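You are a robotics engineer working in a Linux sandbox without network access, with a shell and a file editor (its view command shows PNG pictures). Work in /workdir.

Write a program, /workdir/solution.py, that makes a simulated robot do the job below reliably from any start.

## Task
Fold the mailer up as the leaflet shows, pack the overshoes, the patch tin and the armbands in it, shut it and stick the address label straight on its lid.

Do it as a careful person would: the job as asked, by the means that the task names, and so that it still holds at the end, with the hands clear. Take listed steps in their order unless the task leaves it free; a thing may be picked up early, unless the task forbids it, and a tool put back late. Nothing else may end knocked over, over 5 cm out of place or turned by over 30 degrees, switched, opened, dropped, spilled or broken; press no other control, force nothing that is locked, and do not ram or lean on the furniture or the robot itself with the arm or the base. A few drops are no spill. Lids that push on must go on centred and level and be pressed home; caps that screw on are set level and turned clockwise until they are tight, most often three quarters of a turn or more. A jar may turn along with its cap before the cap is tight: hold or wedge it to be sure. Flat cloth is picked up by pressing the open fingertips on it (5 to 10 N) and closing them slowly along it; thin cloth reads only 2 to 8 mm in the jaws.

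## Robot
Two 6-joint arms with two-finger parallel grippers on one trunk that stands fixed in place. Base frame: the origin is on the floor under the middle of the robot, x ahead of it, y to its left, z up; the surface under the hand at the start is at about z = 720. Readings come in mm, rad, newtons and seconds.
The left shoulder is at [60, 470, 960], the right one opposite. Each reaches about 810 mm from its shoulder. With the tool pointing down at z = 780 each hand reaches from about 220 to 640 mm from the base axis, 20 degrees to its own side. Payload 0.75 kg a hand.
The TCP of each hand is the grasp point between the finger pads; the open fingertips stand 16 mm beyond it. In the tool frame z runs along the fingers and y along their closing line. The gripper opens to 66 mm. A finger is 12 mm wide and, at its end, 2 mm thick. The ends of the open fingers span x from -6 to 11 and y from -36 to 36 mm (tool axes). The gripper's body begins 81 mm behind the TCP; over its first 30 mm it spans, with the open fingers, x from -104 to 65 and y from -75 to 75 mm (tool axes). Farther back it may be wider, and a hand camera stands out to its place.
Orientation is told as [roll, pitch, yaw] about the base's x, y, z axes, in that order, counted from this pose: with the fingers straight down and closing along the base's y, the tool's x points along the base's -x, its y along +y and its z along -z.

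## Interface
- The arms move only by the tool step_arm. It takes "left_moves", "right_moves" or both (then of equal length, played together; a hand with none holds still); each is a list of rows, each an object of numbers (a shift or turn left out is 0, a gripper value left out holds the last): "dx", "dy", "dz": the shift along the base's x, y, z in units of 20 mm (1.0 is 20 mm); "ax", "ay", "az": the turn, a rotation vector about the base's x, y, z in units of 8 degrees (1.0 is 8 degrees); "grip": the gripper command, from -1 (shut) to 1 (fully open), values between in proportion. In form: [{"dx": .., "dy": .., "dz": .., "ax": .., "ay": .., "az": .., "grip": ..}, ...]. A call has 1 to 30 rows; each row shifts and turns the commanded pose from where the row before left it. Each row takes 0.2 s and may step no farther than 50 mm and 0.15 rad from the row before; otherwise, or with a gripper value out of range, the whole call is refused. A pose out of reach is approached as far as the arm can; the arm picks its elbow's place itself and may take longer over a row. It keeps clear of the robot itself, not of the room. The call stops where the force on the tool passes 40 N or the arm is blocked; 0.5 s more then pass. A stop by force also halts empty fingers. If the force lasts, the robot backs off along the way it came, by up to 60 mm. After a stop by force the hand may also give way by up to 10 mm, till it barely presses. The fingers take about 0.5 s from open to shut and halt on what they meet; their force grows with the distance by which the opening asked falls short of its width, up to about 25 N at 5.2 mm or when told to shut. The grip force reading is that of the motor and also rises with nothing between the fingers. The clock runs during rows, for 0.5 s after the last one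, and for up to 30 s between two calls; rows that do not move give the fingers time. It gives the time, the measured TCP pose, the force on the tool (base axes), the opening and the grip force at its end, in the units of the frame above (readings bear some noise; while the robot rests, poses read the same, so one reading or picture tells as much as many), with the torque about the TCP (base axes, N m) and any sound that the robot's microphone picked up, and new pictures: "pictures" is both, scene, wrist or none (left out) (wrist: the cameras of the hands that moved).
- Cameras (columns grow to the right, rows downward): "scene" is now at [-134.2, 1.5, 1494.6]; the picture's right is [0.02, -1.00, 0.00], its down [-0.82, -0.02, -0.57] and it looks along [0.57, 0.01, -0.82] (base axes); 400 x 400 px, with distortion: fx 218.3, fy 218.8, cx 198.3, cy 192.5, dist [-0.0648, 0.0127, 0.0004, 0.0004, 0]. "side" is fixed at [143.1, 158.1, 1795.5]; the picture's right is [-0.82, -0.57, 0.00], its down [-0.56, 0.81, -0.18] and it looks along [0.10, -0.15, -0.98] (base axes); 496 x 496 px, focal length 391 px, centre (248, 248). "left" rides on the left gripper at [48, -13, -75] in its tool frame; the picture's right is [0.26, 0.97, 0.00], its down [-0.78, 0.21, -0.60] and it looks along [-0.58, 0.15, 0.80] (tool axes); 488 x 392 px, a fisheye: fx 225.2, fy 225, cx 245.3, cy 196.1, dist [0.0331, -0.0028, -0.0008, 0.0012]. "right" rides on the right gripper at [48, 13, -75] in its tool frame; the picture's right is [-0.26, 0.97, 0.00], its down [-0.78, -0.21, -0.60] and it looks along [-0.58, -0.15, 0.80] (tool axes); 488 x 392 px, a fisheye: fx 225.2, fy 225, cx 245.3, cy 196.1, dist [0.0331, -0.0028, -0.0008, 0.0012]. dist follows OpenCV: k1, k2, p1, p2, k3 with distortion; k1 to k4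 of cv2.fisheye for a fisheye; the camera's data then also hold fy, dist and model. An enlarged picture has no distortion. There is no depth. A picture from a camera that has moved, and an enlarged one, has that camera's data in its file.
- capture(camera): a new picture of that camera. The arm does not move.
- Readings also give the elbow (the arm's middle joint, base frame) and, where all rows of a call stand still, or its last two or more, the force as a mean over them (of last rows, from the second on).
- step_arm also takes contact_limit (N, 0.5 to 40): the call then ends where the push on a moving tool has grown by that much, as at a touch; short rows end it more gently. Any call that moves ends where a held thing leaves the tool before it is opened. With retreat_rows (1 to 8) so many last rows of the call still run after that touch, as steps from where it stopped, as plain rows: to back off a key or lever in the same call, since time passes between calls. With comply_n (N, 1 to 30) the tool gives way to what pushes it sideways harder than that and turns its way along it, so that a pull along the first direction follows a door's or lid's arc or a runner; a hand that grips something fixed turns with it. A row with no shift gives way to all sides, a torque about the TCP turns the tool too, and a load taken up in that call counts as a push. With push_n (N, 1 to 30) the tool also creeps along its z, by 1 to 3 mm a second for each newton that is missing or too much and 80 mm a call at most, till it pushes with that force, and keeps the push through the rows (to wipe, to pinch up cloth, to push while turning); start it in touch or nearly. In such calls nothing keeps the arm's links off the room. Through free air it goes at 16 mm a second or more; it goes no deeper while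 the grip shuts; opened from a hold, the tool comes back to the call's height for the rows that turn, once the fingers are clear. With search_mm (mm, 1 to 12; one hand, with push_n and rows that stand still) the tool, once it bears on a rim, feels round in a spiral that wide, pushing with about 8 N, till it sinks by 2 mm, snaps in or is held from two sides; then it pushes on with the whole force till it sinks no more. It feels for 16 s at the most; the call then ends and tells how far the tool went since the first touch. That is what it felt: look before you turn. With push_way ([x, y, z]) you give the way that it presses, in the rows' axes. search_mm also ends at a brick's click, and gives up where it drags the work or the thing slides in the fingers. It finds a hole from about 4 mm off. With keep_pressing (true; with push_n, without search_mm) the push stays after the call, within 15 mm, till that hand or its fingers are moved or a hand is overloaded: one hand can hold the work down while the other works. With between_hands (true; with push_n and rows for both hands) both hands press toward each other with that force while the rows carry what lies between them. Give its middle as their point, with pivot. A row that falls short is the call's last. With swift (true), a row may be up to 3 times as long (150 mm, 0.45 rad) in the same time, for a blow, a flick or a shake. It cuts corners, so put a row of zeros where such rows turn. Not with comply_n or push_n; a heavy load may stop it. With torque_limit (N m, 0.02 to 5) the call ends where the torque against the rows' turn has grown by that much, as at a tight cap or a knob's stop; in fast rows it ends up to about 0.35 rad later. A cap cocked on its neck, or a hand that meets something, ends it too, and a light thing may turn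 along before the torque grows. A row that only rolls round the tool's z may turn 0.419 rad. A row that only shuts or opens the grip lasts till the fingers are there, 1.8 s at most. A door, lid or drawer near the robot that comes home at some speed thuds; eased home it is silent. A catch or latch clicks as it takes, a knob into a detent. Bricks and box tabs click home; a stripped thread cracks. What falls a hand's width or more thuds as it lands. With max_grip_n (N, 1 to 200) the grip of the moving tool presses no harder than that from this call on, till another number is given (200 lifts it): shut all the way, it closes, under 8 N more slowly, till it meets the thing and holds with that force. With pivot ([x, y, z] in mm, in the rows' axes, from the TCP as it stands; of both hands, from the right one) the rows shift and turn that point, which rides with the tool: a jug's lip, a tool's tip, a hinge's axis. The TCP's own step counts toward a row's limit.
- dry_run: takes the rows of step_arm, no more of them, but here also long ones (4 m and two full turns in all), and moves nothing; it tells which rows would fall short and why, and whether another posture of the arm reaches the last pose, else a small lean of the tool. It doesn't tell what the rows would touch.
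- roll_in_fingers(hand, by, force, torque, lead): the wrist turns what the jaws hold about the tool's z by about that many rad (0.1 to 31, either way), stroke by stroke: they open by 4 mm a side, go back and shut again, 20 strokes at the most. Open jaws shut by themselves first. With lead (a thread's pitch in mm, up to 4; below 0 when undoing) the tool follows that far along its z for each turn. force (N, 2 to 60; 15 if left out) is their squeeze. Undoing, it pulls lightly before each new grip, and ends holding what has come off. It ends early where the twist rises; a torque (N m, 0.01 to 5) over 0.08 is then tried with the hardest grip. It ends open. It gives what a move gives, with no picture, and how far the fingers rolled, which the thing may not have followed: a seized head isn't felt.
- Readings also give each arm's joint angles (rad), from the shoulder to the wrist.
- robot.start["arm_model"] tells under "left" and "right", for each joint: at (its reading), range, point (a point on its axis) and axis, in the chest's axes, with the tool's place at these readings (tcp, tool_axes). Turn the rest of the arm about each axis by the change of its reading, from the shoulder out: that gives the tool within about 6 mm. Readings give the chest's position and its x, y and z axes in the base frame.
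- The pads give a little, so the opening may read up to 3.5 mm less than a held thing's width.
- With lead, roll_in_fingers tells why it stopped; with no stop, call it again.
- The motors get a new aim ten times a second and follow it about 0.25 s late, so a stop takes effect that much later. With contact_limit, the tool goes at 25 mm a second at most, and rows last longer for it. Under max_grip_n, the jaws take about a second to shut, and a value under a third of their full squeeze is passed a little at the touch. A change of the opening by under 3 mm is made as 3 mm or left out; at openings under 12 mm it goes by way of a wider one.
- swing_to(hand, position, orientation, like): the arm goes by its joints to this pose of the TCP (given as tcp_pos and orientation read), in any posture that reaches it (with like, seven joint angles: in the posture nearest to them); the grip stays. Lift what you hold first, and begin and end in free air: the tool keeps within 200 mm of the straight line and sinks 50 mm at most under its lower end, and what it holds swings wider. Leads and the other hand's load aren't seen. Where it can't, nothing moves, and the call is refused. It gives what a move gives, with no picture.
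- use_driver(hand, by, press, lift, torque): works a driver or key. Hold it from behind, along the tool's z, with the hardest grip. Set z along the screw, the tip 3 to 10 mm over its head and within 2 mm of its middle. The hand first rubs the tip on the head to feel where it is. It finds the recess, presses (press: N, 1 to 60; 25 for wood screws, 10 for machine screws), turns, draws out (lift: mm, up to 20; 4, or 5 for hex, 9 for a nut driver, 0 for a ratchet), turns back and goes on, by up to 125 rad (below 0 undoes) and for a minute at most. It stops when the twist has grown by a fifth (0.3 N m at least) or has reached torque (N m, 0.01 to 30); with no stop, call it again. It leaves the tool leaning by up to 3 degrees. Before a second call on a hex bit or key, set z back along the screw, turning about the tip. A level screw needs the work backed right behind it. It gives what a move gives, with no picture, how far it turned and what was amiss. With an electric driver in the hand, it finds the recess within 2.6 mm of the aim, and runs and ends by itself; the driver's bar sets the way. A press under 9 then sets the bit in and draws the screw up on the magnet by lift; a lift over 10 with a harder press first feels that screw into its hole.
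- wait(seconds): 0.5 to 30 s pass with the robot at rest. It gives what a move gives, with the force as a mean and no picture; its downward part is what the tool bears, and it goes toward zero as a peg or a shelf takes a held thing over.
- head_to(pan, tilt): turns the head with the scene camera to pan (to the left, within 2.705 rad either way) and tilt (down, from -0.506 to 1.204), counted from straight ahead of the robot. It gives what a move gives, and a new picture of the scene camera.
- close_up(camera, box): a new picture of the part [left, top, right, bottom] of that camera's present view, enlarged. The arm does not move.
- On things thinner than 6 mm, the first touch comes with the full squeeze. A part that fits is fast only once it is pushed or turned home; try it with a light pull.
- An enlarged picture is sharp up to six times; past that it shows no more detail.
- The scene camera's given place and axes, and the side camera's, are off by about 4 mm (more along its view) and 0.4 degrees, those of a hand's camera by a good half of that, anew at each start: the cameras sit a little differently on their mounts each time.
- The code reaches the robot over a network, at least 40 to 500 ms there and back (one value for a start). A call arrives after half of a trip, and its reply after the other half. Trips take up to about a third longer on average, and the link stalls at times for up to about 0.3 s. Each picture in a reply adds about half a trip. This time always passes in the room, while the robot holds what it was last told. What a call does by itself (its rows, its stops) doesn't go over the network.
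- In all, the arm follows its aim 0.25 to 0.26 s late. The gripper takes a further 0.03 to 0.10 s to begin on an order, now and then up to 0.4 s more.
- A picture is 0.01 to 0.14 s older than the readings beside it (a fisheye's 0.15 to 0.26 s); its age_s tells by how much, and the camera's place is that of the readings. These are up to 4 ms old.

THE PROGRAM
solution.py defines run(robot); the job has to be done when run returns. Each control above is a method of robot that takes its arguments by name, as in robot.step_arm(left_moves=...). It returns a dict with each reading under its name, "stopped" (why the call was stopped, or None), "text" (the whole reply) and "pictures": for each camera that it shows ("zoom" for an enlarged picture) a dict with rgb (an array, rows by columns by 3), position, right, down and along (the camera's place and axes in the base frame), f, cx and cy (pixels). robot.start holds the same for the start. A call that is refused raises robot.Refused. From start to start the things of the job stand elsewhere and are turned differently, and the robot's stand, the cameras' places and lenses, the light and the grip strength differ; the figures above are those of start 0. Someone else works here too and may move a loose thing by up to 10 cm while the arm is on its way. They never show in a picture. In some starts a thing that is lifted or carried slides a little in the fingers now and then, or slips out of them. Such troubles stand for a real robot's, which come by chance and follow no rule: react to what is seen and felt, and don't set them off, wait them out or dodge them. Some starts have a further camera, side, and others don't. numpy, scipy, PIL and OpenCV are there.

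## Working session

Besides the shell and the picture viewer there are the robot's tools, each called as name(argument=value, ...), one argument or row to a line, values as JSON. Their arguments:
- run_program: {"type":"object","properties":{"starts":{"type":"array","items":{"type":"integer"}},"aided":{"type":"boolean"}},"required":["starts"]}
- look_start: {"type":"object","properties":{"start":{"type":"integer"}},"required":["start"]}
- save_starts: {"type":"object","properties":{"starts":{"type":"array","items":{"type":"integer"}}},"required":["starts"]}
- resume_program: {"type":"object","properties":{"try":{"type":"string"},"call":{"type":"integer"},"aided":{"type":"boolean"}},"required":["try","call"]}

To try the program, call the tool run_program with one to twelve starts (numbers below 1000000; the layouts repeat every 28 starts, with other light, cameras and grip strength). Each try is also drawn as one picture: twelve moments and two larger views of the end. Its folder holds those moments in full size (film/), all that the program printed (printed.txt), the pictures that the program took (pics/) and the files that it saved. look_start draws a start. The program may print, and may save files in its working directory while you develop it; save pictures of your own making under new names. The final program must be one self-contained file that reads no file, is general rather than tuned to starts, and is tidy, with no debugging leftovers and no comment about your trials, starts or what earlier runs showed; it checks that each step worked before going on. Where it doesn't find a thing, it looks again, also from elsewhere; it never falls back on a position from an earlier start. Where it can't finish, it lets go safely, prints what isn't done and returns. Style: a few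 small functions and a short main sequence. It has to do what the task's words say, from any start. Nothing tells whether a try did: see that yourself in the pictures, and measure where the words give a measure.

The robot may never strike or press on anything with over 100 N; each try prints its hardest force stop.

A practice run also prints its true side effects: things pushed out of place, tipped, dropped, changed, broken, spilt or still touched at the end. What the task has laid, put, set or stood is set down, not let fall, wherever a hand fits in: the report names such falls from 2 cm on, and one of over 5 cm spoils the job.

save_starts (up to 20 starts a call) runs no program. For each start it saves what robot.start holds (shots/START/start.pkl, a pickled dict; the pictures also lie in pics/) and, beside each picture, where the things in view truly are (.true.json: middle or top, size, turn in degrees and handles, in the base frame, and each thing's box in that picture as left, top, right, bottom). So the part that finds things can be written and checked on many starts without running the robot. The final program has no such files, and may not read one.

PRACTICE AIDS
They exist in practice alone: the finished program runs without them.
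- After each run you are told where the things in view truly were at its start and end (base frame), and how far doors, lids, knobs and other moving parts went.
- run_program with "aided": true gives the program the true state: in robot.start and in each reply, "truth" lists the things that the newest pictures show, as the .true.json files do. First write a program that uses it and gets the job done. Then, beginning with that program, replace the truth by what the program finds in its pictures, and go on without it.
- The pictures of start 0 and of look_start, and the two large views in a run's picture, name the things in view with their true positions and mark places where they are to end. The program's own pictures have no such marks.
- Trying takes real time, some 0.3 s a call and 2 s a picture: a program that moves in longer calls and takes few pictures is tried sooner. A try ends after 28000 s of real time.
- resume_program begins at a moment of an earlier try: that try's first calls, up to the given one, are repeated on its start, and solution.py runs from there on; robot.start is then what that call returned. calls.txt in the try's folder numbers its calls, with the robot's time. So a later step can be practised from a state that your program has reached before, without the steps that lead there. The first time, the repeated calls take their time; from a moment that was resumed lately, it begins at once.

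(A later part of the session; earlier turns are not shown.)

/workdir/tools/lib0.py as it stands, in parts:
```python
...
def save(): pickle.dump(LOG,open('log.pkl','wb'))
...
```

```bash
cd /workdir && python3 - <<'E'
import glob,os
from PIL import Image, ImageDraw
packs=[];ends=[]
for s in range(2000,2012):
    d=f'runs/109_start{s}'
    p=sorted(glob.glob(d+'/pics/*.png'))
    idx=[i for i,f in enumerate(p) if f.endswith(('_left.png','_right.png'))]
    # the wrist pictures of packing come before the lid's; take the zoom right after the last of them but one
    names=[os.path.basename(f) for f in p]
    print(s,[names[i][:-4] for i in idx][-7:], names[-3:])
E
```

```text
2000 ['457_left', '464_left', '474_left', '491_left', '498_left', '581_left', '669_left'] ['669_left.png', '673_zoom.png', '674_zoom.png']
2001 ['473_left', '480_left', '491_left', '503_left', '510_left', '596_left', '691_left'] ['691_left.png', '694_zoom.png', '695_zoom.png']
2002 ['439_left', '446_left', '457_left', '468_left', '476_left', '557_left', '650_left'] ['650_left.png', '654_zoom.png', '655_zoom.png']
2003 ['459_left', '466_left', '477_left', '491_left', '499_left', '581_left', '675_left'] ['675_left.png', '678_zoom.png', '679_zoom.png']
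2004 ['438_left', '448_left', '462_left', '475_left', '483_left', '566_left', '665_left'] ['665_left.png', '668_zoom.png', '669_zoom.png']
2005 ['435_left', '442_left', '453_left', '465_left', '472_left', '559_left', '653_left'] ['653_left.png', '656_zoom.png', '657_zoom.png']
2006 ['443_left', '451_left', '461_left', '472_left', '479_left', '565_left', '655_left'] ['655_left.png', '658_zoom.png', '659_zoom.png']
2007 ['436_left', '444_left', '454_left', '465_left', '472_left', '553_left', '642_left'] ['642_left.png', '646_zoom.png', '647_zoom.png']
2008 ['439_left', '446_left', '457_left', '470_left', '478_left', '559_left', '655_left'] ['655_left.png', '659_zoom.png', '660_zoom.png']
2009 ['448_left', '455_left', '465_left', '478_left', '485_left', '571_left', '667_left'] ['667_left.png', '670_zoom.png', '671_zoom.png']
2010 ['437_left', '445_left', '455_left', '467_left', '474_left', '559_left', '652_left'] ['652_left.png', '655_zoom.png', '656_zoom.png']
2011 ['442_left', '449_left', '460_left', '473_left', '480_left', '565_left', '659_left'] ['659_left.png', '662_zoom.png', '663_zoom.png']
```

```bash
cd /workdir && cat > tools/review.py <<'E'
import glob,os,sys
from PIL import Image, ImageDraw
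run=sys.argv[1]
ds=sorted(glob.glob(f'runs/{run}_start*'))
def grid(items,out,size,cols=4):
    ims=[]
    for n,f in items:
        i=Image.open(f).convert('RGB'); i.thumbnail((size,size),Image.LANCZOS) if max(i.size)>size else None
        ImageDraw.Draw(i).text((3,3),n+' '+os.path.basename(f)[:-4],fill=(255,255,0)); ims.append(i)
    w=max(i.width for i in ims);h=max(i.height for i in ims)
    M=Image.new('RGB',(w*cols,h*((len(ims)+cols-1)//cols)))
    for k,i in enumerate(ims): M.paste(i,((k%cols)*w,(k//cols)*h))
    M.save(out)
packs=[];ends=[]
for d in ds:
    p=sorted(glob.glob(d+'/pics/*.png'),key=lambda f:int(os.path.basename(f).split('_')[0]))
    idx=[i for i,f in enumerate(p) if f.endswith(('_left.png','_right.png'))]
    n=d.split('start')[1]
    packs.append((n,p[idx[-3]])); ends.append((n,p[-1]))
grid(packs,'/tmp/rev_pack.png',400); grid(ends,'/tmp/rev_end.png',400)
E
python3 tools/review.py 109
```

```text
(no output)
```

View /tmp/rev_pack.png

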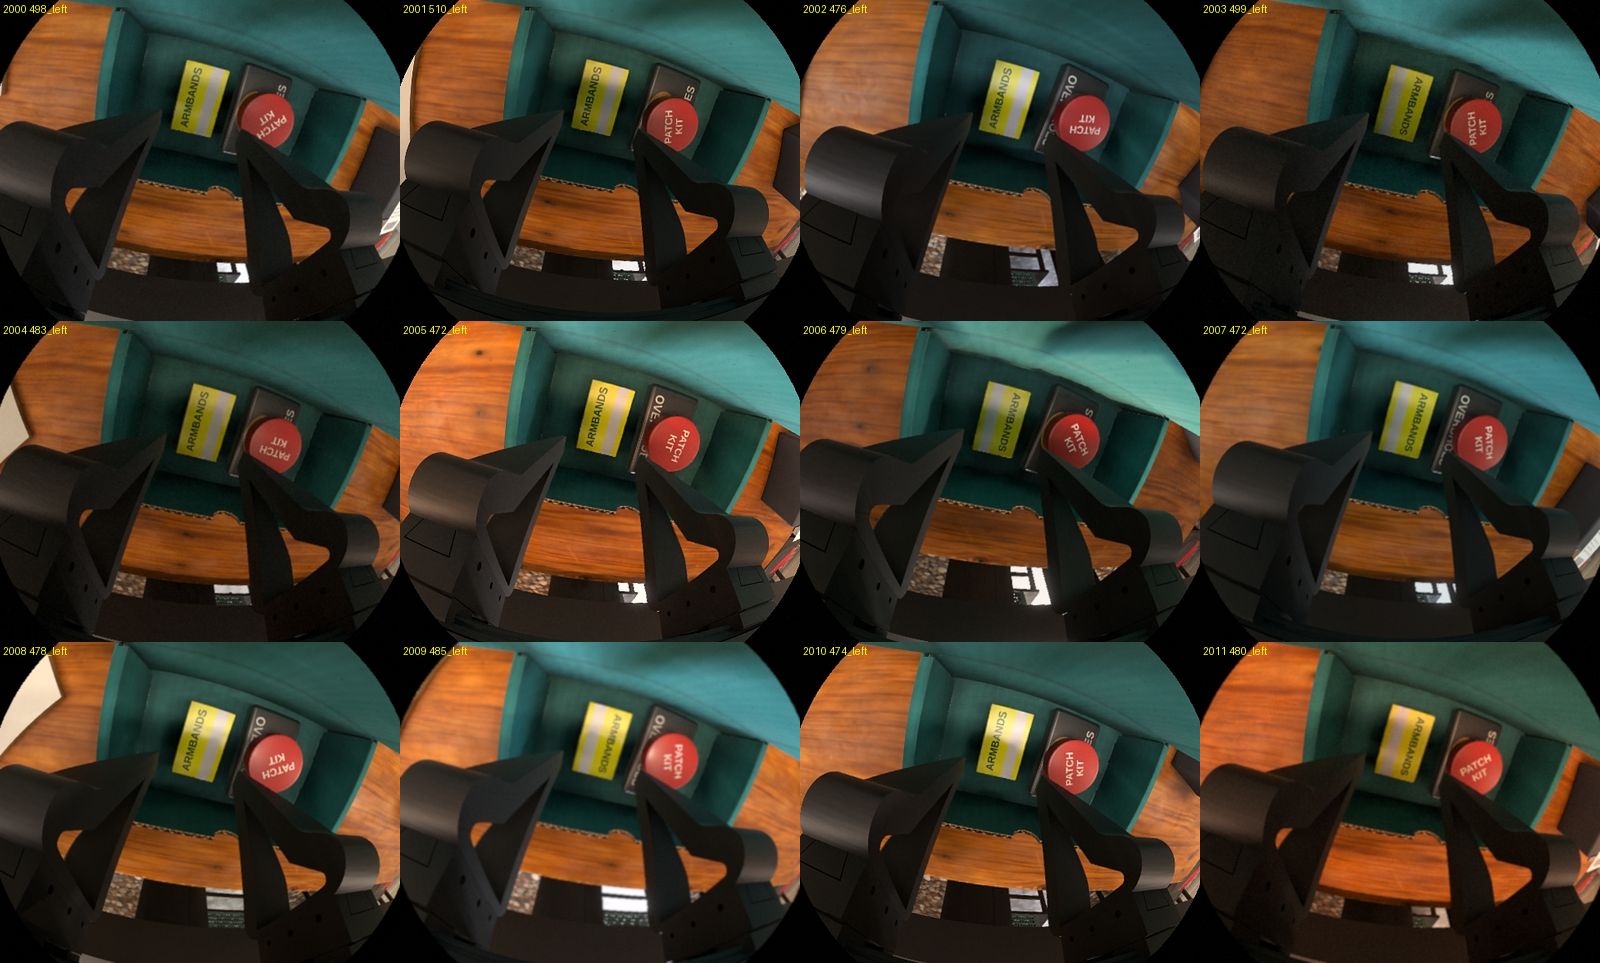

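View /tmp/rev_end.png

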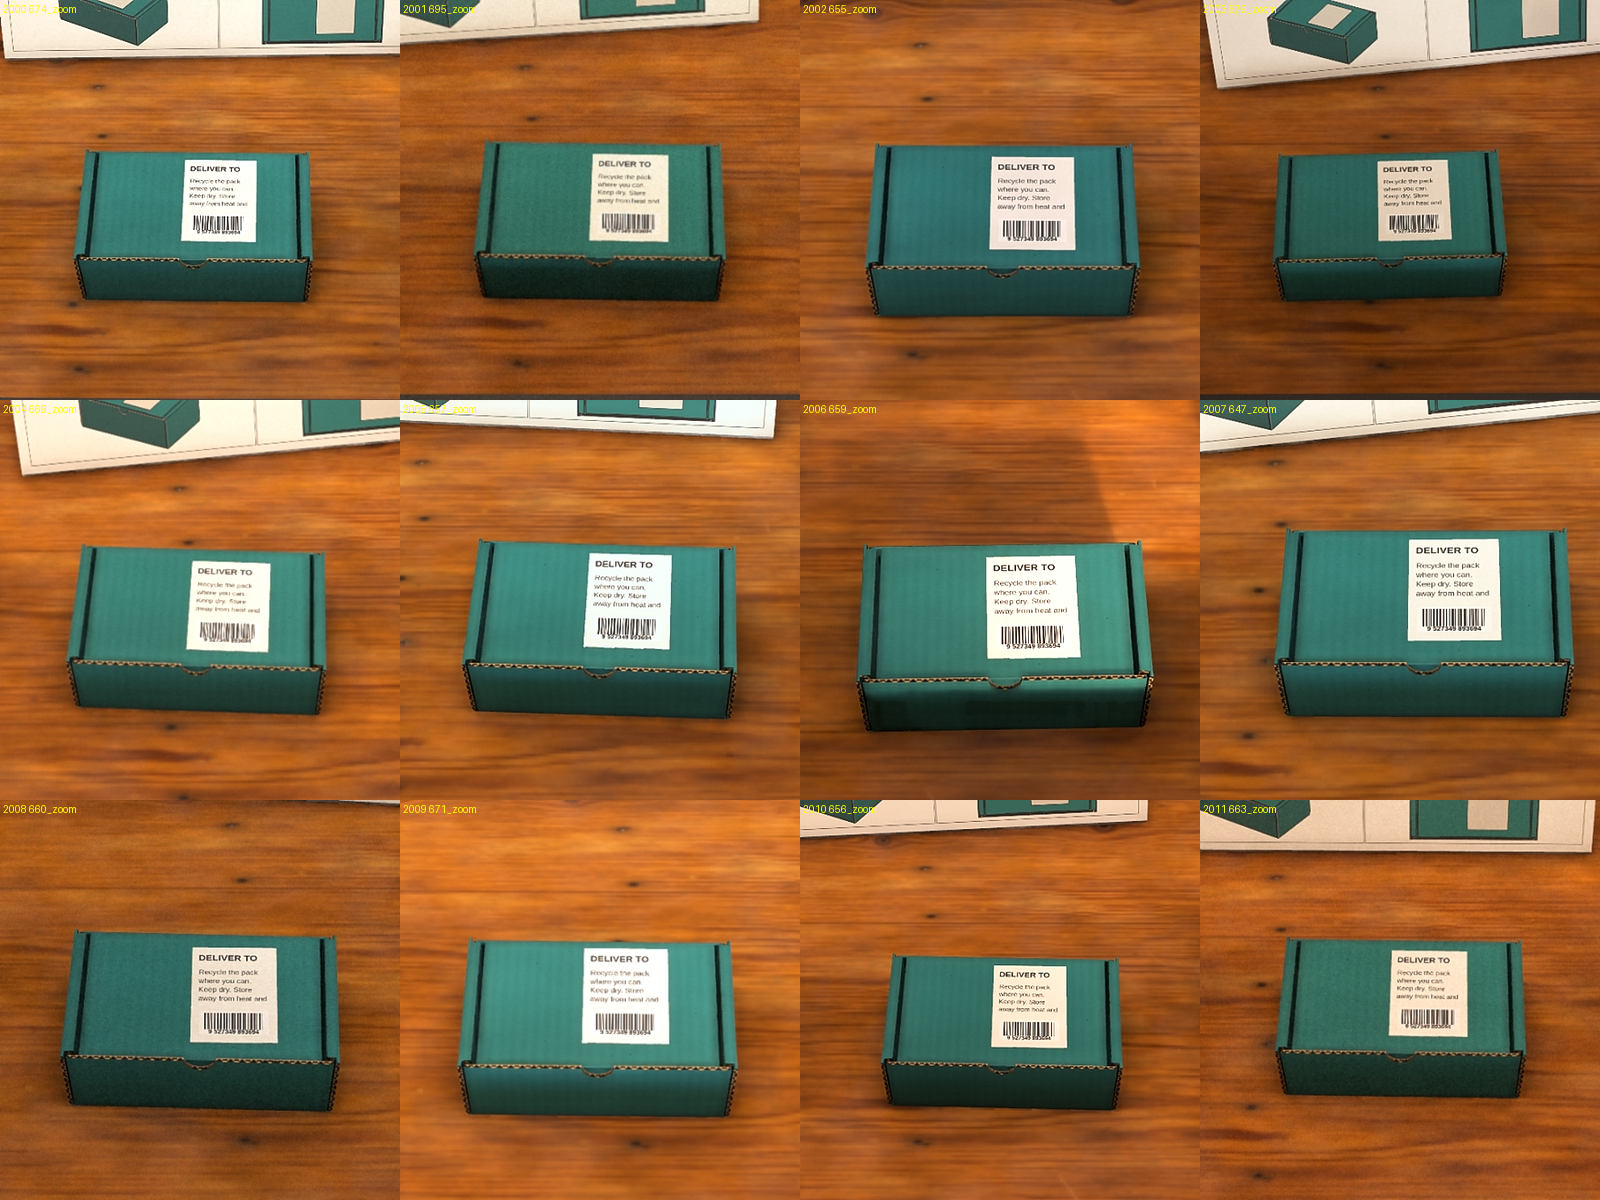

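run_program(
  starts=[2012,2013,2014,2015,2016,2017,2018,2019],
)

```text
start 2012: the program ran to its end; ended at 1407 s after 606 calls; force stops 0; side effects: none; picture: runs/110_start2012/film.png
truly, at the start (base frame, mm): mailer middle [281.0, 0.0, 721.0], turned -87.0 degrees; overshoes middle [562.0, 356.0, 737.0], turned -33.0 degrees; mailer inside top [285.0, 0.0, 723.0], turned -87.0 degrees; patch tin middle [471.0, 397.0, 737.0], turned -117.0 degrees; armbands middle [406.0, 441.0, 737.0], turned -112.0 degrees; address label middle [352.0, -295.0, 795.0], turned -118.0 degrees; mailer back wall middle [366.0, 5.0, 721.0], turned to -0.0 degrees (shut 90.0, open 0.0); mailer front wall middle [196.0, -5.0, 721.0], turned to 0.0 degrees (shut 90.0, open 0.0); mailer left outer wall middle [274.0, 125.0, 721.0], turned to -0.0 degrees (shut 90.0, open 0.0); mailer right outer wall middle [288.0, -125.0, 721.0], turned to -0.0 degrees (shut 90.0, open 0.0); mailer left back ear middle [358.0, 118.0, 721.0], turned to 0.0 degrees (shut 90.0, open 0.0); mailer right back ear middle [372.0, -109.0, 721.0], turned to 0.0 degrees (shut 90.0, open 0.0); mailer left front ear middle [190.0, 109.0, 721.0], turned to -0.0 degrees (shut 90.0, open 0.0); mailer right front ear middle [204.0, -119.0, 721.0], turned to -0.0 degrees (shut 90.0, open 0.0); mailer left wall top middle [272.0, 160.0, 721.0], turned to 0.0 degrees (shut 90.0, open 0.0); mailer right wall top middle [290.0, -160.0, 721.0], turned to 0.0 degrees (shut 90.0, open 0.0)
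truly, at the end (base frame, mm): mailer middle [383.0, 13.0, 721.0], turned -92.0 degrees; overshoes middle [384.0, -12.0, 731.0], turned -3.0 degrees; mailer inside top [387.0, 13.0, 723.0], turned -92.0 degrees; patch tin middle [387.0, -17.0, 748.0], turned -150.0 degrees; armbands middle [385.0, 48.0, 731.0], turned 177.0 degrees; address label middle [386.0, -4.0, 784.0], turned -93.0 degrees; label feeder middle [390.0, -315.0, 757.0], turned -118.0 degrees; small order board middle [486.0, 394.0, 724.0], turned -117.0 degrees
truly, parts that move: mailer back wall turns from 90 (shut) to 0 (open) degrees: -0 at the start, -0 to 144.8 on the way, 91.1 at the end; mailer front wall turns from 90 (shut) to 0 (open) degrees: 0 at the start, 0 to 89.8 on the way, 89.3 at the end; mailer left outer wall turns from 90 (shut) to 0 (open) degrees: -0 at the start, -0 to 93.2 on the way, 89.6 at the end; mailer right outer wall turns from 90 (shut) to 0 (open) degrees: -0 at the start, -0 to 90.7 on the way, 89.6 at the end; mailer left back ear turns from 90 (shut) to 0 (open) degrees: 0 at the start, -19.6 to 153.8 on the way, 89.5 at the end; mailer right back ear turns from 90 (shut) to 0 (open) degrees: 0 at the start, -7.7 to 151.9 on the way, 89.5 at the end; mailer left front ear turns from 90 (shut) to 0 (open) degrees: -0 at the start, -0 to 156.8 on the way, 89.5 at the end; mailer right front ear turns from 90 (shut) to 0 (open) degrees: -0 at the start, -0 to 161.9 on the way, 89.5 at the end
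The mailer is folded, packed, shut and labelled.

start 2013: the program ran to its end; ended at 1378 s after 677 calls; force stops 0; side effects: none; picture: runs/110_start2013/film.png
truly, at the start (base frame, mm): mailer middle [279.0, 100.0, 721.0], turned -53.0 degrees; overshoes middle [428.0, 486.0, 737.0], turned 3.0 degrees; mailer inside top [282.0, 102.0, 723.0], turned -53.0 degrees; patch tin middle [330.0, 466.0, 737.0], turned -81.0 degrees; armbands middle [252.0, 463.0, 737.0], turned -76.0 degrees; address label middle [390.0, -278.0, 795.0], turned -51.0 degrees; mailer front wall middle [211.0, 48.0, 721.0], turned to 0.0 degrees (shut 90.0, open 0.0); mailer right outer wall middle [354.0, 0.0, 721.0], turned to -0.0 degrees (shut 90.0, open 0.0); mailer right front ear middle [281.0, -42.0, 721.0], turned to -0.0 degrees (shut 90.0, open 0.0); mailer right wall top middle [375.0, -28.0, 721.0], turned to 0.0 degrees (shut 90.0, open 0.0); mailer back wall middle [347.0, 151.0, 721.0], turned to -0.0 degrees (shut 90.0, open 0.0); mailer right back ear middle [415.0, 60.0, 721.0], turned to 0.0 degrees (shut 90.0, open 0.0); mailer right inner wall middle [396.0, -55.0, 721.0], turned to 0.0 degrees (shut 90.0, open 0.0); mailer left front ear middle [143.0, 139.0, 721.0], turned to -0.0 degrees (shut 90.0, open 0.0); mailer left outer wall middle [203.0, 199.0, 721.0], turned to -0.0 degrees (shut 90.0, open 0.0); mailer left back ear middle [277.0, 241.0, 721.0], turned to 0.0 degrees (shut 90.0, open 0.0)
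truly, at the end (base frame, mm): mailer middle [389.0, 38.0, 721.0], turned -93.0 degrees; overshoes middle [392.0, 10.0, 731.0], turned 177.0 degrees; mailer inside top [393.0, 37.0, 723.0], turned -93.0 degrees; patch tin middle [392.0, 7.0, 748.0], turned -174.0 degrees; armbands middle [391.0, 72.0, 731.0], turned 178.0 degrees; address label middle [392.0, 17.0, 784.0], turned -93.0 degrees; small order board middle [344.0, 473.0, 724.0], turned -81.0 degrees; label feeder middle [423.0, -251.0, 757.0], turned -52.0 degrees
truly, parts that move: mailer front wall turns from 90 (shut) to 0 (open) degrees: 0 at the start, 0 to 89.8 on the way, 89.3 at the end; mailer right outer wall turns from 90 (shut) to 0 (open) degrees: -0 at the start, -0 to 90.6 on the way, 89.6 at the end; mailer right front ear turns from 90 (shut) to 0 (open) degrees: -0 at the start, -0 to 160.9 on the way, 89.5 at the end; mailer right wall top turns from 90 (shut) to 0 (open) degrees: 0 at the start, 0 to 99.1 on the way, 82.1 at the end; mailer back wall turns from 90 (shut) to 0 (open) degrees: -0 at the start, -0 to 144.3 on the way, 91 at the end; mailer right back ear turns from 90 (shut) to 0 (open) degrees: 0 at the start, -6.4 to 147.8 on the way, 89.5 at the end; mailer right inner wall turns from 90 (shut) to 0 (open) degrees: 0 at the start, -0.1 to 99.7 on the way, 97.1 at the end; mailer left front ear turns from 90 (shut) to 0 (open) degrees: -0 at the start, -0 to 160.4 on the way, 89.5 at the end
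Trying to fold the left side: the left side has not clicked in.
Trying to pack the armbands: the hand does not see the armbands.
The mailer is folded, packed, shut and labelled.

start 2014: the program ran to its end; ended at 1189 s after 617 calls; force stops 0; side effects: none; picture: runs/110_start2014/film.png
truly, at the start (base frame, mm): mailer middle [273.0, 14.0, 721.0], turned -62.0 degrees; overshoes middle [466.0, 433.0, 737.0], turned 6.0 degrees; mailer inside top [277.0, 15.0, 723.0], turned -62.0 degrees; patch tin middle [369.0, 408.0, 737.0], turned -78.0 degrees; armbands middle [291.0, 401.0, 737.0], turned -73.0 degrees; address label middle [391.0, -356.0, 795.0], turned -97.0 degrees; small order board middle [383.0, 416.0, 724.0], turned -78.0 degrees; mailer back wall middle [349.0, 53.0, 721.0], turned to -0.0 degrees (shut 90.0, open 0.0); mailer front wall middle [198.0, -26.0, 721.0], turned to 0.0 degrees (shut 90.0, open 0.0); mailer right outer wall middle [331.0, -97.0, 721.0], turned to -0.0 degrees (shut 90.0, open 0.0); mailer right back ear middle [400.0, -48.0, 721.0], turned to 0.0 degrees (shut 90.0, open 0.0); mailer right front ear middle [251.0, -126.0, 721.0], turned to -0.0 degrees (shut 90.0, open 0.0); mailer left lid wing middle [375.0, 185.0, 721.0], turned to 0.0 degrees (shut 90.0, open 0.0); mailer right wall top middle [347.0, -128.0, 721.0], turned to 0.0 degrees (shut 90.0, open 0.0); mailer left outer wall middle [215.0, 124.0, 721.0], turned to -0.0 degrees (shut 90.0, open 0.0); mailer left back ear middle [295.0, 153.0, 721.0], turned to 0.0 degrees (shut 90.0, open 0.0)
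truly, at the end (base frame, mm): mailer middle [376.0, 15.0, 721.0], turned -88.0 degrees; overshoes middle [381.0, -13.0, 731.0], turned -178.0 degrees; mailer inside top [380.0, 15.0, 723.0], turned -88.0 degrees; patch tin middle [383.0, -15.0, 748.0], turned -136.0 degrees; armbands middle [379.0, 45.0, 731.0], turned -179.0 degrees; address label middle [377.0, -6.0, 784.0], turned -88.0 degrees; small order board middle [383.0, 416.0, 724.0], turned -78.0 degrees; label feeder middle [434.0, -361.0, 757.0], turned -97.0 degrees
truly, parts that move: mailer back wall turns from 90 (shut) to 0 (open) degrees: -0 at the start, -0 to 144.2 on the way, 91.1 at the end; mailer front wall turns from 90 (shut) to 0 (open) degrees: 0 at the start, 0 to 90.4 on the way, 89.4 at the end; mailer right outer wall turns from 90 (shut) to 0 (open) degrees: -0 at the start, -0 to 90.5 on the way, 89.6 at the end; mailer right back ear turns from 90 (shut) to 0 (open) degrees: 0 at the start, -6.4 to 150.9 on the way, 89.5 at the end; mailer right front ear turns from 90 (shut) to 0 (open) degrees: -0 at the start, -0 to 157.7 on the way, 89.5 at the end; mailer left lid wing turns from 90 (shut) to 0 (open) degrees: 0 at the start, -19.3 to 152.3 on the way, 89.1 at the end; mailer right wall top turns from 90 (shut) to 0 (open) degrees: 0 at the start, 0 to 99.5 on the way, 82 at the end; mailer left outer wall turns from 90 (shut) to 0 (open) degrees: -0 at the start, -0 to 93.6 on the way, 89.6 at the end
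The mailer is folded, packed, shut and labelled.

start 2015: the program ran to its end; ended at 1345 s after 671 calls; force stops 0; side effects: none; picture: runs/110_start2015/film.png
truly, at the start (base frame, mm): mailer middle [290.0, 171.0, 721.0], turned -113.0 degrees; overshoes middle [305.0, 523.0, 737.0], turned 177.0 degrees; mailer inside top [293.0, 169.0, 723.0], turned -113.0 degrees; patch tin middle [404.0, 534.0, 737.0], turned 93.0 degrees; armbands middle [483.0, 529.0, 737.0], turned 98.0 degrees; address label middle [396.0, -241.0, 795.0], turned -63.0 degrees; mailer right back ear middle [323.0, 33.0, 721.0], turned to 0.0 degrees (shut 90.0, open 0.0); mailer right outer wall middle [241.0, 55.0, 721.0], turned to -0.0 degrees (shut 90.0, open 0.0); mailer right wall top middle [227.0, 23.0, 721.0], turned to 0.0 degrees (shut 90.0, open 0.0); mailer right inner wall middle [214.0, -8.0, 721.0], turned to 0.0 degrees (shut 90.0, open 0.0); mailer right lid wing middle [405.0, 7.0, 721.0], turned to 0.0 degrees (shut 90.0, open 0.0); mailer back wall middle [368.0, 137.0, 721.0], turned to -0.0 degrees (shut 90.0, open 0.0); mailer right front ear middle [168.0, 99.0, 721.0], turned to -0.0 degrees (shut 90.0, open 0.0); mailer lid middle [446.0, 104.0, 721.0], turned to -0.0 degrees (shut 90.0, open 0.0); small order board middle [390.0, 528.0, 724.0], turned 93.0 degrees; mailer front wall middle [211.0, 204.0, 721.0], turned to 0.0 degrees (shut 90.0, open 0.0)
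truly, at the end (base frame, mm): mailer middle [388.0, 49.0, 721.0], turned -91.0 degrees; overshoes middle [390.0, 22.0, 731.0], turned 1.0 degrees; mailer inside top [392.0, 49.0, 723.0], turned -91.0 degrees; patch tin middle [393.0, 18.0, 748.0], turned 3.0 degrees; armbands middle [394.0, 82.0, 731.0], turned 0.0 degrees; address label middle [395.0, 32.0, 784.0], turned -90.0 degrees; small order board middle [390.0, 528.0, 724.0], turned 93.0 degrees; label feeder middle [434.0, -222.0, 757.0], turned -63.0 degrees
truly, parts that move: mailer right back ear turns from 90 (shut) to 0 (open) degrees: 0 at the start, -7.2 to 146.7 on the way, 89.5 at the end; mailer right outer wall turns from 90 (shut) to 0 (open) degrees: -0 at the start, -0 to 90.7 on the way, 89.6 at the end; mailer right wall top turns from 90 (shut) to 0 (open) degrees: 0 at the start, -0.1 to 99.4 on the way, 82.5 at the end; mailer right inner wall turns from 90 (shut) to 0 (open) degrees: 0 at the start, -0.1 to 99.1 on the way, 96.7 at the end; mailer right lid wing turns from 90 (shut) to 0 (open) degrees: 0 at the start, -0.3 to 158.4 on the way, 92.5 at the end; mailer back wall turns from 90 (shut) to 0 (open) degrees: -0 at the start, -0 to 144.5 on the way, 91 at the end; mailer right front ear turns from 90 (shut) to 0 (open) degrees: -0 at the start, -0 to 159.6 on the way, 89.5 at the end; mailer lid turns from 90 (shut) to 0 (open) degrees: -0 at the start, -3.1 to 91.5 on the way, 91.5 at the end
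Trying to fold the left side: the left side has not clicked in.
The mailer is folded, packed, shut and labelled.

start 2016: the program ran to its end; ended at 806 s after 404 calls; force stops 0; side effects: none; picture: runs/110_start2016/film.png
truly, at the start (base frame, mm): mailer middle [258.0, 1.0, 721.0], turned -108.0 degrees; overshoes middle [443.0, 278.0, 737.0], turned -86.0 degrees; mailer inside top [262.0, 0.0, 723.0], turned -108.0 degrees; patch tin middle [421.0, 375.0, 737.0], turned -170.0 degrees; armbands middle [418.0, 454.0, 737.0], turned -165.0 degrees; address label middle [341.0, -360.0, 795.0], turned -108.0 degrees; small order board middle [428.0, 361.0, 724.0], turned -170.0 degrees; mailer back wall middle [339.0, -25.0, 721.0], turned to -0.0 degrees (shut 90.0, open 0.0); mailer left inner wall middle [318.0, 186.0, 721.0], turned to 0.0 degrees (shut 90.0, open 0.0); mailer lid middle [419.0, -51.0, 721.0], turned to -0.0 degrees (shut 90.0, open 0.0); mailer right back ear middle [303.0, -133.0, 721.0], turned to 0.0 degrees (shut 90.0, open 0.0); mailer right lid wing middle [387.0, -151.0, 721.0], turned to 0.0 degrees (shut 90.0, open 0.0); mailer left wall top middle [308.0, 153.0, 721.0], turned to 0.0 degrees (shut 90.0, open 0.0); mailer right outer wall middle [219.0, -117.0, 721.0], turned to -0.0 degrees (shut 90.0, open 0.0); mailer tuck flap middle [495.0, -76.0, 721.0], turned to -0.0 degrees (shut 90.0, open 0.0); mailer left back ear middle [373.0, 83.0, 721.0], turned to 0.0 degrees (shut 90.0, open 0.0)
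truly, at the end (base frame, mm): mailer middle [389.0, 13.0, 721.0], turned -90.0 degrees; overshoes middle [443.0, 278.0, 737.0], turned -86.0 degrees; mailer inside top [393.0, 13.0, 723.0], turned -90.0 degrees; patch tin middle [421.0, 375.0, 737.0], turned -170.0 degrees; armbands middle [418.0, 454.0, 737.0], turned -165.0 degrees; address label middle [341.0, -360.0, 795.0], turned -108.0 degrees; label feeder middle [381.0, -373.0, 757.0], turned -108.0 degrees; small order board middle [428.0, 361.0, 724.0], turned -170.0 degrees
truly, parts that move: mailer back wall turns from 90 (shut) to 0 (open) degrees: -0 at the start, -0 to 143 on the way, 89.3 at the end; mailer left inner wall turns from 90 (shut) to 0 (open) degrees: 0 at the start, 0 to 102 on the way, 99.1 at the end; mailer lid turns from 90 (shut) to 0 (open) degrees: -0 at the start, -0.5 to 13.2 on the way, 0.1 at the end; mailer right back ear turns from 90 (shut) to 0 (open) degrees: 0 at the start, -1.5 to 151.5 on the way, 89.5 at the end; mailer right lid wing turns from 90 (shut) to 0 (open) degrees: 0 at the start, 0 to 0.3 on the way, 0.1 at the end; mailer left wall top turns from 90 (shut) to 0 (open) degrees: 0 at the start, 0 to 98.2 on the way, 80.2 at the end; mailer right outer wall turns from 90 (shut) to 0 (open) degrees: -0 at the start, -0 to 91 on the way, 89.6 at the end; mailer tuck flap turns from 90 (shut) to 0 (open) degrees: -0 at the start, -0 to 0.1 on the way, 0.1 at the end
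Trying to pack the overshoes: the overshoes has been moved.
Trying to pack the overshoes: the overshoes has been moved.
Trying to pack the overshoes: the overshoes has been moved.
Trying to pack the overshoes: the hand does not see the overshoes.
Stopped: it did not work in four tries. Not done: pack the overshoes; pack the patch tin; pack the armbands; fold the left wing in; fold the right wing in; shut the lid; take the label; lay the label on the lid; press the label on; see that the lid stays shut; see that the label is straight.

start 2017: the program ran to its end; ended at 1459 s after 627 calls; force stops 0; side effects: none; picture: runs/110_start2017/film.png
truly, at the start (base frame, mm): mailer middle [307.0, 70.0, 721.0], turned -112.0 degrees; overshoes middle [426.0, 524.0, 737.0], turned 160.0 degrees; mailer inside top [311.0, 68.0, 723.0], turned -112.0 degrees; patch tin middle [525.0, 505.0, 737.0], turned 76.0 degrees; armbands middle [598.0, 477.0, 737.0], turned 81.0 degrees; address label middle [452.0, -229.0, 795.0], turned -79.0 degrees; mailer back wall middle [386.0, 37.0, 721.0], turned to -0.0 degrees (shut 90.0, open 0.0); mailer right back ear middle [342.0, -67.0, 721.0], turned to 0.0 degrees (shut 90.0, open 0.0); mailer right outer wall middle [260.0, -46.0, 721.0], turned to -0.0 degrees (shut 90.0, open 0.0); mailer lid middle [464.0, 6.0, 721.0], turned to -0.0 degrees (shut 90.0, open 0.0); mailer right lid wing middle [424.0, -92.0, 721.0], turned to 0.0 degrees (shut 90.0, open 0.0); mailer right wall top middle [247.0, -78.0, 721.0], turned to 0.0 degrees (shut 90.0, open 0.0); mailer left back ear middle [428.0, 143.0, 721.0], turned to 0.0 degrees (shut 90.0, open 0.0); mailer front wall middle [228.0, 102.0, 721.0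], turned to 0.0 degrees (shut 90.0, open 0.0); mailer right inner wall middle [234.0, -110.0, 721.0], turned to 0.0 degrees (shut 90.0, open 0.0); mailer right front ear middle [186.0, -4.0, 721.0], turned to -0.0 degrees (shut 90.0, open 0.0)
truly, at the end (base frame, mm): mailer middle [391.0, 42.0, 721.0], turned -90.0 degrees; overshoes middle [396.0, 17.0, 731.0], turned 0.0 degrees; mailer inside top [395.0, 42.0, 723.0], turned -90.0 degrees; patch tin middle [398.0, 14.0, 748.0], turned 43.0 degrees; armbands middle [395.0, 78.0, 731.0], turned 0.0 degrees; address label middle [394.0, 22.0, 784.0], turned -90.0 degrees; small order board middle [509.0, 504.0, 724.0], turned 76.0 degrees
truly, parts that move: mailer back wall turns from 90 (shut) to 0 (open) degrees: -0 at the start, -0 to 144.7 on the way, 91.1 at the end; mailer right back ear turns from 90 (shut) to 0 (open) degrees: 0 at the start, -6.7 to 150 on the way, 89.5 at the end; mailer right outer wall turns from 90 (shut) to 0 (open) degrees: -0 at the start, -0 to 90.6 on the way, 89.6 at the end; mailer lid turns from 90 (shut) to 0 (open) degrees: -0 at the start, -3.2 to 91.5 on the way, 91.5 at the end; mailer right lid wing turns from 90 (shut) to 0 (open) degrees: 0 at the start, -0.1 to 155.8 on the way, 91.3 at the end; mailer right wall top turns from 90 (shut) to 0 (open) degrees: 0 at the start, -0.1 to 99.3 on the way, 82.9 at the end; mailer left back ear turns from 90 (shut) to 0 (open) degrees: 0 at the start, -19.1 to 153.4 on the way, 89.5 at the end; mailer front wall turns from 90 (shut) to 0 (open) degrees: 0 at the start, 0 to 89.9 on the way, 89.3 at the end
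Trying to pack the patch tin: the arm was stopped: stopped in row 10 (left hand): the held thing left the tool; the commanded pose is now the measured one.
The mailer is folded, packed, shut and labelled.

start 2018: the program ran to its end; ended at 1250 s after 606 calls; force stops 0; side effects: none; picture: runs/110_start2018/film.png
truly, at the start (base frame, mm): mailer middle [314.0, -65.0, 721.0], turned -97.0 degrees; overshoes middle [429.0, 435.0, 737.0], turned 122.0 degrees; mailer inside top [318.0, -65.0, 723.0], turned -97.0 degrees; patch tin middle [494.0, 359.0, 737.0], turned 38.0 degrees; armbands middle [534.0, 291.0, 737.0], turned 43.0 degrees; address label middle [397.0, -398.0, 795.0], turned -89.0 degrees; mailer back wall middle [399.0, -75.0, 721.0], turned to -0.0 degrees (shut 90.0, open 0.0); mailer left back ear middle [411.0, 38.0, 721.0], turned to 0.0 degrees (shut 90.0, open 0.0); mailer front wall middle [229.0, -54.0, 721.0], turned to 0.0 degrees (shut 90.0, open 0.0); mailer left outer wall middle [329.0, 60.0, 721.0], turned to -0.0 degrees (shut 90.0, open 0.0); mailer right back ear middle [384.0, -188.0, 721.0], turned to 0.0 degrees (shut 90.0, open 0.0); mailer lid middle [482.0, -85.0, 721.0], turned to -0.0 degrees (shut 90.0, open 0.0); mailer right outer wall middle [299.0, -189.0, 721.0], turned to -0.0 degrees (shut 90.0, open 0.0); mailer left wall top middle [333.0, 94.0, 721.0], turned to 0.0 degrees (shut 90.0, open 0.0); mailer left front ear middle [244.0, 58.0, 721.0], turned to -0.0 degrees (shut 90.0, open 0.0); mailer left lid wing middle [495.0, 19.0, 721.0], turned to 0.0 degrees (shut 90.0, open 0.0)
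truly, at the end (base frame, mm): mailer middle [388.0, 10.0, 721.0], turned -93.0 degrees; overshoes middle [389.0, -17.0, 731.0], turned -6.0 degrees; mailer inside top [392.0, 10.0, 723.0], turned -93.0 degrees; patch tin middle [391.0, -22.0, 748.0], turned 8.0 degrees; armbands middle [391.0, 43.0, 731.0], turned -4.0 degrees; address label middle [390.0, -10.0, 784.0], turned -93.0 degrees; label feeder middle [439.0, -397.0, 757.0], turned -89.0 degrees; small order board middle [481.0, 368.0, 724.0], turned 38.0 degrees
truly, parts that move: mailer back wall turns from 90 (shut) to 0 (open) degrees: -0 at the start, -0 to 145.2 on the way, 91.1 at the end; mailer left back ear turns from 90 (shut) to 0 (open) degrees: 0 at the start, -20.5 to 154.9 on the way, 89.5 at the end; mailer front wall turns from 90 (shut) to 0 (open) degrees: 0 at the start, 0 to 90 on the way, 89.3 at the end; mailer left outer wall turns from 90 (shut) to 0 (open) degrees: -0 at the start, -0 to 93 on the way, 89.6 at the end; mailer right back ear turns from 90 (shut) to 0 (open) degrees: 0 at the start, -7.9 to 150.1 on the way, 89.5 at the end; mailer lid turns from 90 (shut) to 0 (open) degrees: -0 at the start, -3.2 to 91.5 on the way, 91.4 at the end; mailer right outer wall turns from 90 (shut) to 0 (open) degrees: -0 at the start, -0 to 90.5 on the way, 89.6 at the end; mailer left wall top turns from 90 (shut) to 0 (open) degrees: 0 at the start, -0.6 to 95.9 on the way, 83.3 at the end
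Trying to pack the patch tin: the hand does not see the patch tin.
The mailer is folded, packed, shut and labelled.

start 2019: the program ran to its end; ended at 1332 s after 590 calls; force stops 0; side effects: none; picture: runs/110_start2019/film.png
truly, at the start (base frame, mm): mailer middle [294.0, -15.0, 721.0], turned -81.0 degrees; overshoes middle [373.0, 239.0, 737.0], turned -134.0 degrees; mailer inside top [298.0, -15.0, 723.0], turned -81.0 degrees; patch tin middle [430.0, 321.0, 737.0], turned 142.0 degrees; armbands middle [486.0, 377.0, 737.0], turned 147.0 degrees; address label middle [346.0, -404.0, 795.0], turned -125.0 degrees; mailer front wall middle [210.0, -29.0, 721.0], turned to -0.0 degrees (shut 90.0, open 0.0); mailer back wall middle [379.0, -1.0, 721.0], turned to -0.0 degrees (shut 90.0, open 0.0); mailer right outer wall middle [315.0, -139.0, 721.0], turned to -0.0 degrees (shut 90.0, open 0.0); mailer right front ear middle [230.0, -141.0, 721.0], turned to -0.0 degrees (shut 90.0, open 0.0); mailer right back ear middle [396.0, -114.0, 721.0], turned to 0.0 degrees (shut 90.0, open 0.0); mailer right wall top middle [320.0, -173.0, 721.0], turned to 0.0 degrees (shut 90.0, open 0.0); mailer left outer wall middle [274.0, 108.0, 721.0], turned to -0.0 degrees (shut 90.0, open 0.0); mailer left front ear middle [193.0, 83.0, 721.0], turned to -0.0 degrees (shut 90.0, open 0.0); mailer left back ear middle [358.0, 111.0, 721.0], turned to 0.0 degrees (shut 90.0, open 0.0); mailer right inner wall middle [326.0, -207.0, 721.0], turned to 0.0 degrees (shut 90.0, open 0.0)
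truly, at the end (base frame, mm): mailer middle [388.0, 16.0, 721.0], turned -91.0 degrees; overshoes middle [392.0, -13.0, 731.0], turned 177.0 degrees; mailer inside top [392.0, 16.0, 723.0], turned -91.0 degrees; patch tin middle [393.0, -14.0, 748.0], turned 111.0 degrees; armbands middle [392.0, 48.0, 731.0], turned -2.0 degrees; address label middle [389.0, -4.0, 784.0], turned -91.0 degrees; label feeder middle [382.0, -428.0, 757.0], turned -125.0 degrees; small order board middle [425.0, 306.0, 724.0], turned 142.0 degrees
truly, parts that move: mailer front wall turns from 90 (shut) to 0 (open) degrees: -0 at the start, -0 to 89.9 on the way, 89.4 at the end; mailer back wall turns from 90 (shut) to 0 (open) degrees: -0 at the start, -0 to 144.5 on the way, 91 at the end; mailer right outer wall turns from 90 (shut) to 0 (open) degrees: -0 at the start, -0 to 90.5 on the way, 89.6 at the end; mailer right front ear turns from 90 (shut) to 0 (open) degrees: -0 at the start, -0 to 160.2 on the way, 89.5 at the end; mailer right back ear turns from 90 (shut) to 0 (open) degrees: 0 at the start, -7.3 to 150.4 on the way, 89.5 at the end; mailer right wall top turns from 90 (shut) to 0 (open) degrees: 0 at the start, 0 to 99.4 on the way, 83.4 at the end; mailer left outer wall turns from 90 (shut) to 0 (open) degrees: -0 at the start, -0.4 to 94 on the way, 89.6 at the end; mailer left front ear turns from 90 (shut) to 0 (open) degrees: -0 at the start, -0 to 154.8 on the way, 89.5 at the end
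The mailer is folded, packed, shut and labelled.
```

```bash
cd /workdir && cat src/h_pack.py && tail -50 runs/110_start2016/calls.txt | cut -c1-200 && ls runs/110_start2016/pics | grep png | tail -30 | tr '\n' ' '
```

```text
# ---------------------------------------------------------------- the goods

# length and width of each thing, and its place in the mailer: how far to the left, and the height of what it lies on
GOODS = {"overshoes": (85, 48, -24, 3), "patch tin": (48, 48, -28, 20), "armbands": (60, 36, 33, 3)}


def over_good(place, azimuth, z):
    """Pose of a hand whose jaws close across an azimuth, leant as the standing lid asks for."""
    return vec(*place[:2], z), tool(azimuth, 11, azimuth + 180)


def best_azimuth(rig, name, place):
    """The way round a thing that leaves the left hand and its wrist most room."""
    at, B = place_of(*rig.blank)
    tall = [UNDER_DECK, rig.obstacles["leaflet"], (*(at + 55 * B[:, 1])[:2], rig.blank[2], 272, 30)]
    outline = vec((-140, 24), (-140, -24), (-45, 76), (-45, -76), (0, 76), (0, -76), (45, 24), (45, -24))

    def worth(azimuth):
        p, R = over_good(place, azimuth, BOARD + 4)
        q = joints_for("left", p - R @ TIP, R)
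        if q is None:
            return -999
        return min(40, 150 * np.minimum(q - LIMITS[0], LIMITS[1] - q).min(), room(rig, (*place[:2], azimuth), outline, tall)) - 3 * q[5]
    return max(place[2] + np.arange(0, 360, 30 if name == "patch tin" else 180), key=worth)


def holds(rig, name):
    return "left" in rig.taken and abs(rig.arms["left"].gap + 1.5 - GOODS[name][1]) < 4


def in_mailer(rig, place):
    return room(rig, place, vec((0, 0)), [(*rig.blank, 170, 105)]) < -10


def pick(rig, name, place):
    """Take a thing by its sides with the left hand."""
    floor = BOARD if room(rig, place, vec((0, 0)), [rig.obstacles["board"]]) < 5 else TABLE
    azimuth = best_azimuth(rig, name, place)
    rig.grip(left=66)
    rig.swing(left=over_good(place, azimuth, floor + 110))
    for _ in range(3):
        rig.move(left=over_good(place, azimuth, floor + 50))
        before, place = place, good_at_hand(rig, name, floor + 8)
        twist = 0 if name == "patch tin" else (place[2] - azimuth + 90) % 180 - 90
        azimuth += twist
        if np.linalg.norm(place[:2] - before[:2]) > 40 or abs(twist) > 30:
            raise Trouble(f"the {name} has been moved")
        if np.linalg.norm(place[:2] - before[:2]) < 10 and abs(twist) < 12:
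            break
    rig.move(left=over_good(place, azimuth, floor + 28))
    rig.settle("left", within=2)
    rig.move(step=8, left=over_good(place, azimuth, floor + 4))
    rig.grip(left=0)
    note('grasp', azimuth, rig.miss('left'), rig.arms['left'].gap)
    rig.taken["left"] = rig.arms["left"].goal
    if not holds(rig, name):
        rig.taken.clear()
        raise Trouble(f"the {name} is not held well")
    rig.move(step=10, left=over_good(place, azimuth, floor + 110))


def slid_by(rig, name):
    """How far toward the lid a held thing sticks out of the fingers; one that is felt but not seen counts as centred."""
    tip = rig.arms["left"].pose()[0]
    try:
        return (good_at_hand(rig, name, tip[2] + 4)[:2] - tip[:2]) @ place_of(*rig.blank)[1][:2, 1]
    except Trouble:
        return 0.0


def lay(rig, name):
    """Lay the thing that the left hand holds in its place in the mailer."""
    _, width, left, floor = GOODS[name]

    def inside(u, v, z):
        return spot(rig, "left", (u, v, z), (0, 11, 180))

    approach(rig, lambda: {"left": inside(260, -30, 125)})
    rig.move(step=15, left=[inside(150, -30, 110), inside(left, -20, 95), inside(left, 0, 75)])
    rig.settle("left", within=2)
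    if not holds(rig, name):
        raise Trouble(f"the {name} is not in the hand")
    v = 2 - np.clip(slid_by(rig, name), -20, 12)
    rig.move(step=10, left=[inside(left, v, 72), inside(left, v, floor + 16)])
    rig.work(step=4, left=pressing(inside(left, v, floor + 4), 3))
    rep(rig,('laid',v),'left')
    rig.work(left=rig.arms["left"].pose())
    rig.grip(left=width + 8)
    rig.taken.clear()
    rig.move(step=12, left=[inside(left, v - 4, floor + 25), inside(left, -5, 75)])
    place = good_at_hand(rig, name, TABLE + floor + 8)
    note('lies', place_of(*rig.blank)[1][:2,:2].T @ (place[:2]-rig.blank[:2]), (place[2]-rig.blank[2])%180)
    rig.move(step=12, left=[inside(left, -20, 95), inside(150, -30, 110), inside(260, -30, 125)])
    if not in_mailer(rig, place):
        raise Trouble(f"the {name} is not in the mailer")


def pack(rig, name):
    """Put a thing into the mailer, from wherever it is now."""
    if not holds(rig, name):
        rig.taken.clear()
        rig.swing(**REST)
        fetch_tray(rig)
        place = find_good(rig, name)
        if in_mailer(rig, place):
            return
        pick(rig, name, place)
    lay(rig, name)
355 739.5 s step_arm
356 740.4 s step_arm
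357 740.5 s close_up
358 741.7 s step_arm
359 741.8 s close_up
360 742.2 s close_up
361 743.5 s step_arm
362 747.5 s step_arm
363 748.9 s step_arm
364 750.1 s wait
365 750.2 s capture
366 751.4 s step_arm
367 752.5 s wait
368 752.6 s capture
369 753.6 s step_arm
370 756.6 s step_arm
371 761.1 s step_arm
372 761.9 s step_arm
373 762.1 s close_up
374 763.3 s step_arm
375 763.5 s close_up
376 764.0 s close_up
377 765.1 s step_arm
378 769.2 s step_arm
379 770.6 s step_arm
380 771.8 s wait
381 771.9 s capture
382 773.1 s step_arm
383 774.2 s wait
384 774.3 s capture
385 775.3 s step_arm
386 778.5 s step_arm
387 783.0 s step_arm
388 783.9 s step_arm
389 784.1 s close_up
390 785.3 s step_arm
391 785.4 s close_up
392 785.9 s close_up
393 787.1 s step_arm
394 791.2 s step_arm
395 792.6 s step_arm
396 793.8 s wait
397 793.9 s capture
398 795.0 s step_arm
399 796.2 s wait
400 796.3 s capture
401 797.3 s step_arm
402 800.5 s step_arm
403 805.0 s step_arm
404 805.8 s step_arm
289_zoom.png 296_zoom.png 319_zoom.png 327_zoom.png 335_zoom.png 342_zoom.png 343_zoom.png 358_zoom.png 361_zoom.png 383_zoom.png 385_zoom.png 392_zoom.png 393_zoom.png 398_left.png 401_left.png 407_zoom.png 409_zoom.png 410_zoom.png 415_left.png 418_left.png 423_zoom.png 425_zoom.png 426_zoom.png 431_left.png 434_left.png 440_zoom.png 442_zoom.png 443_zoom.png 448_left.png 451_left.png 
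```

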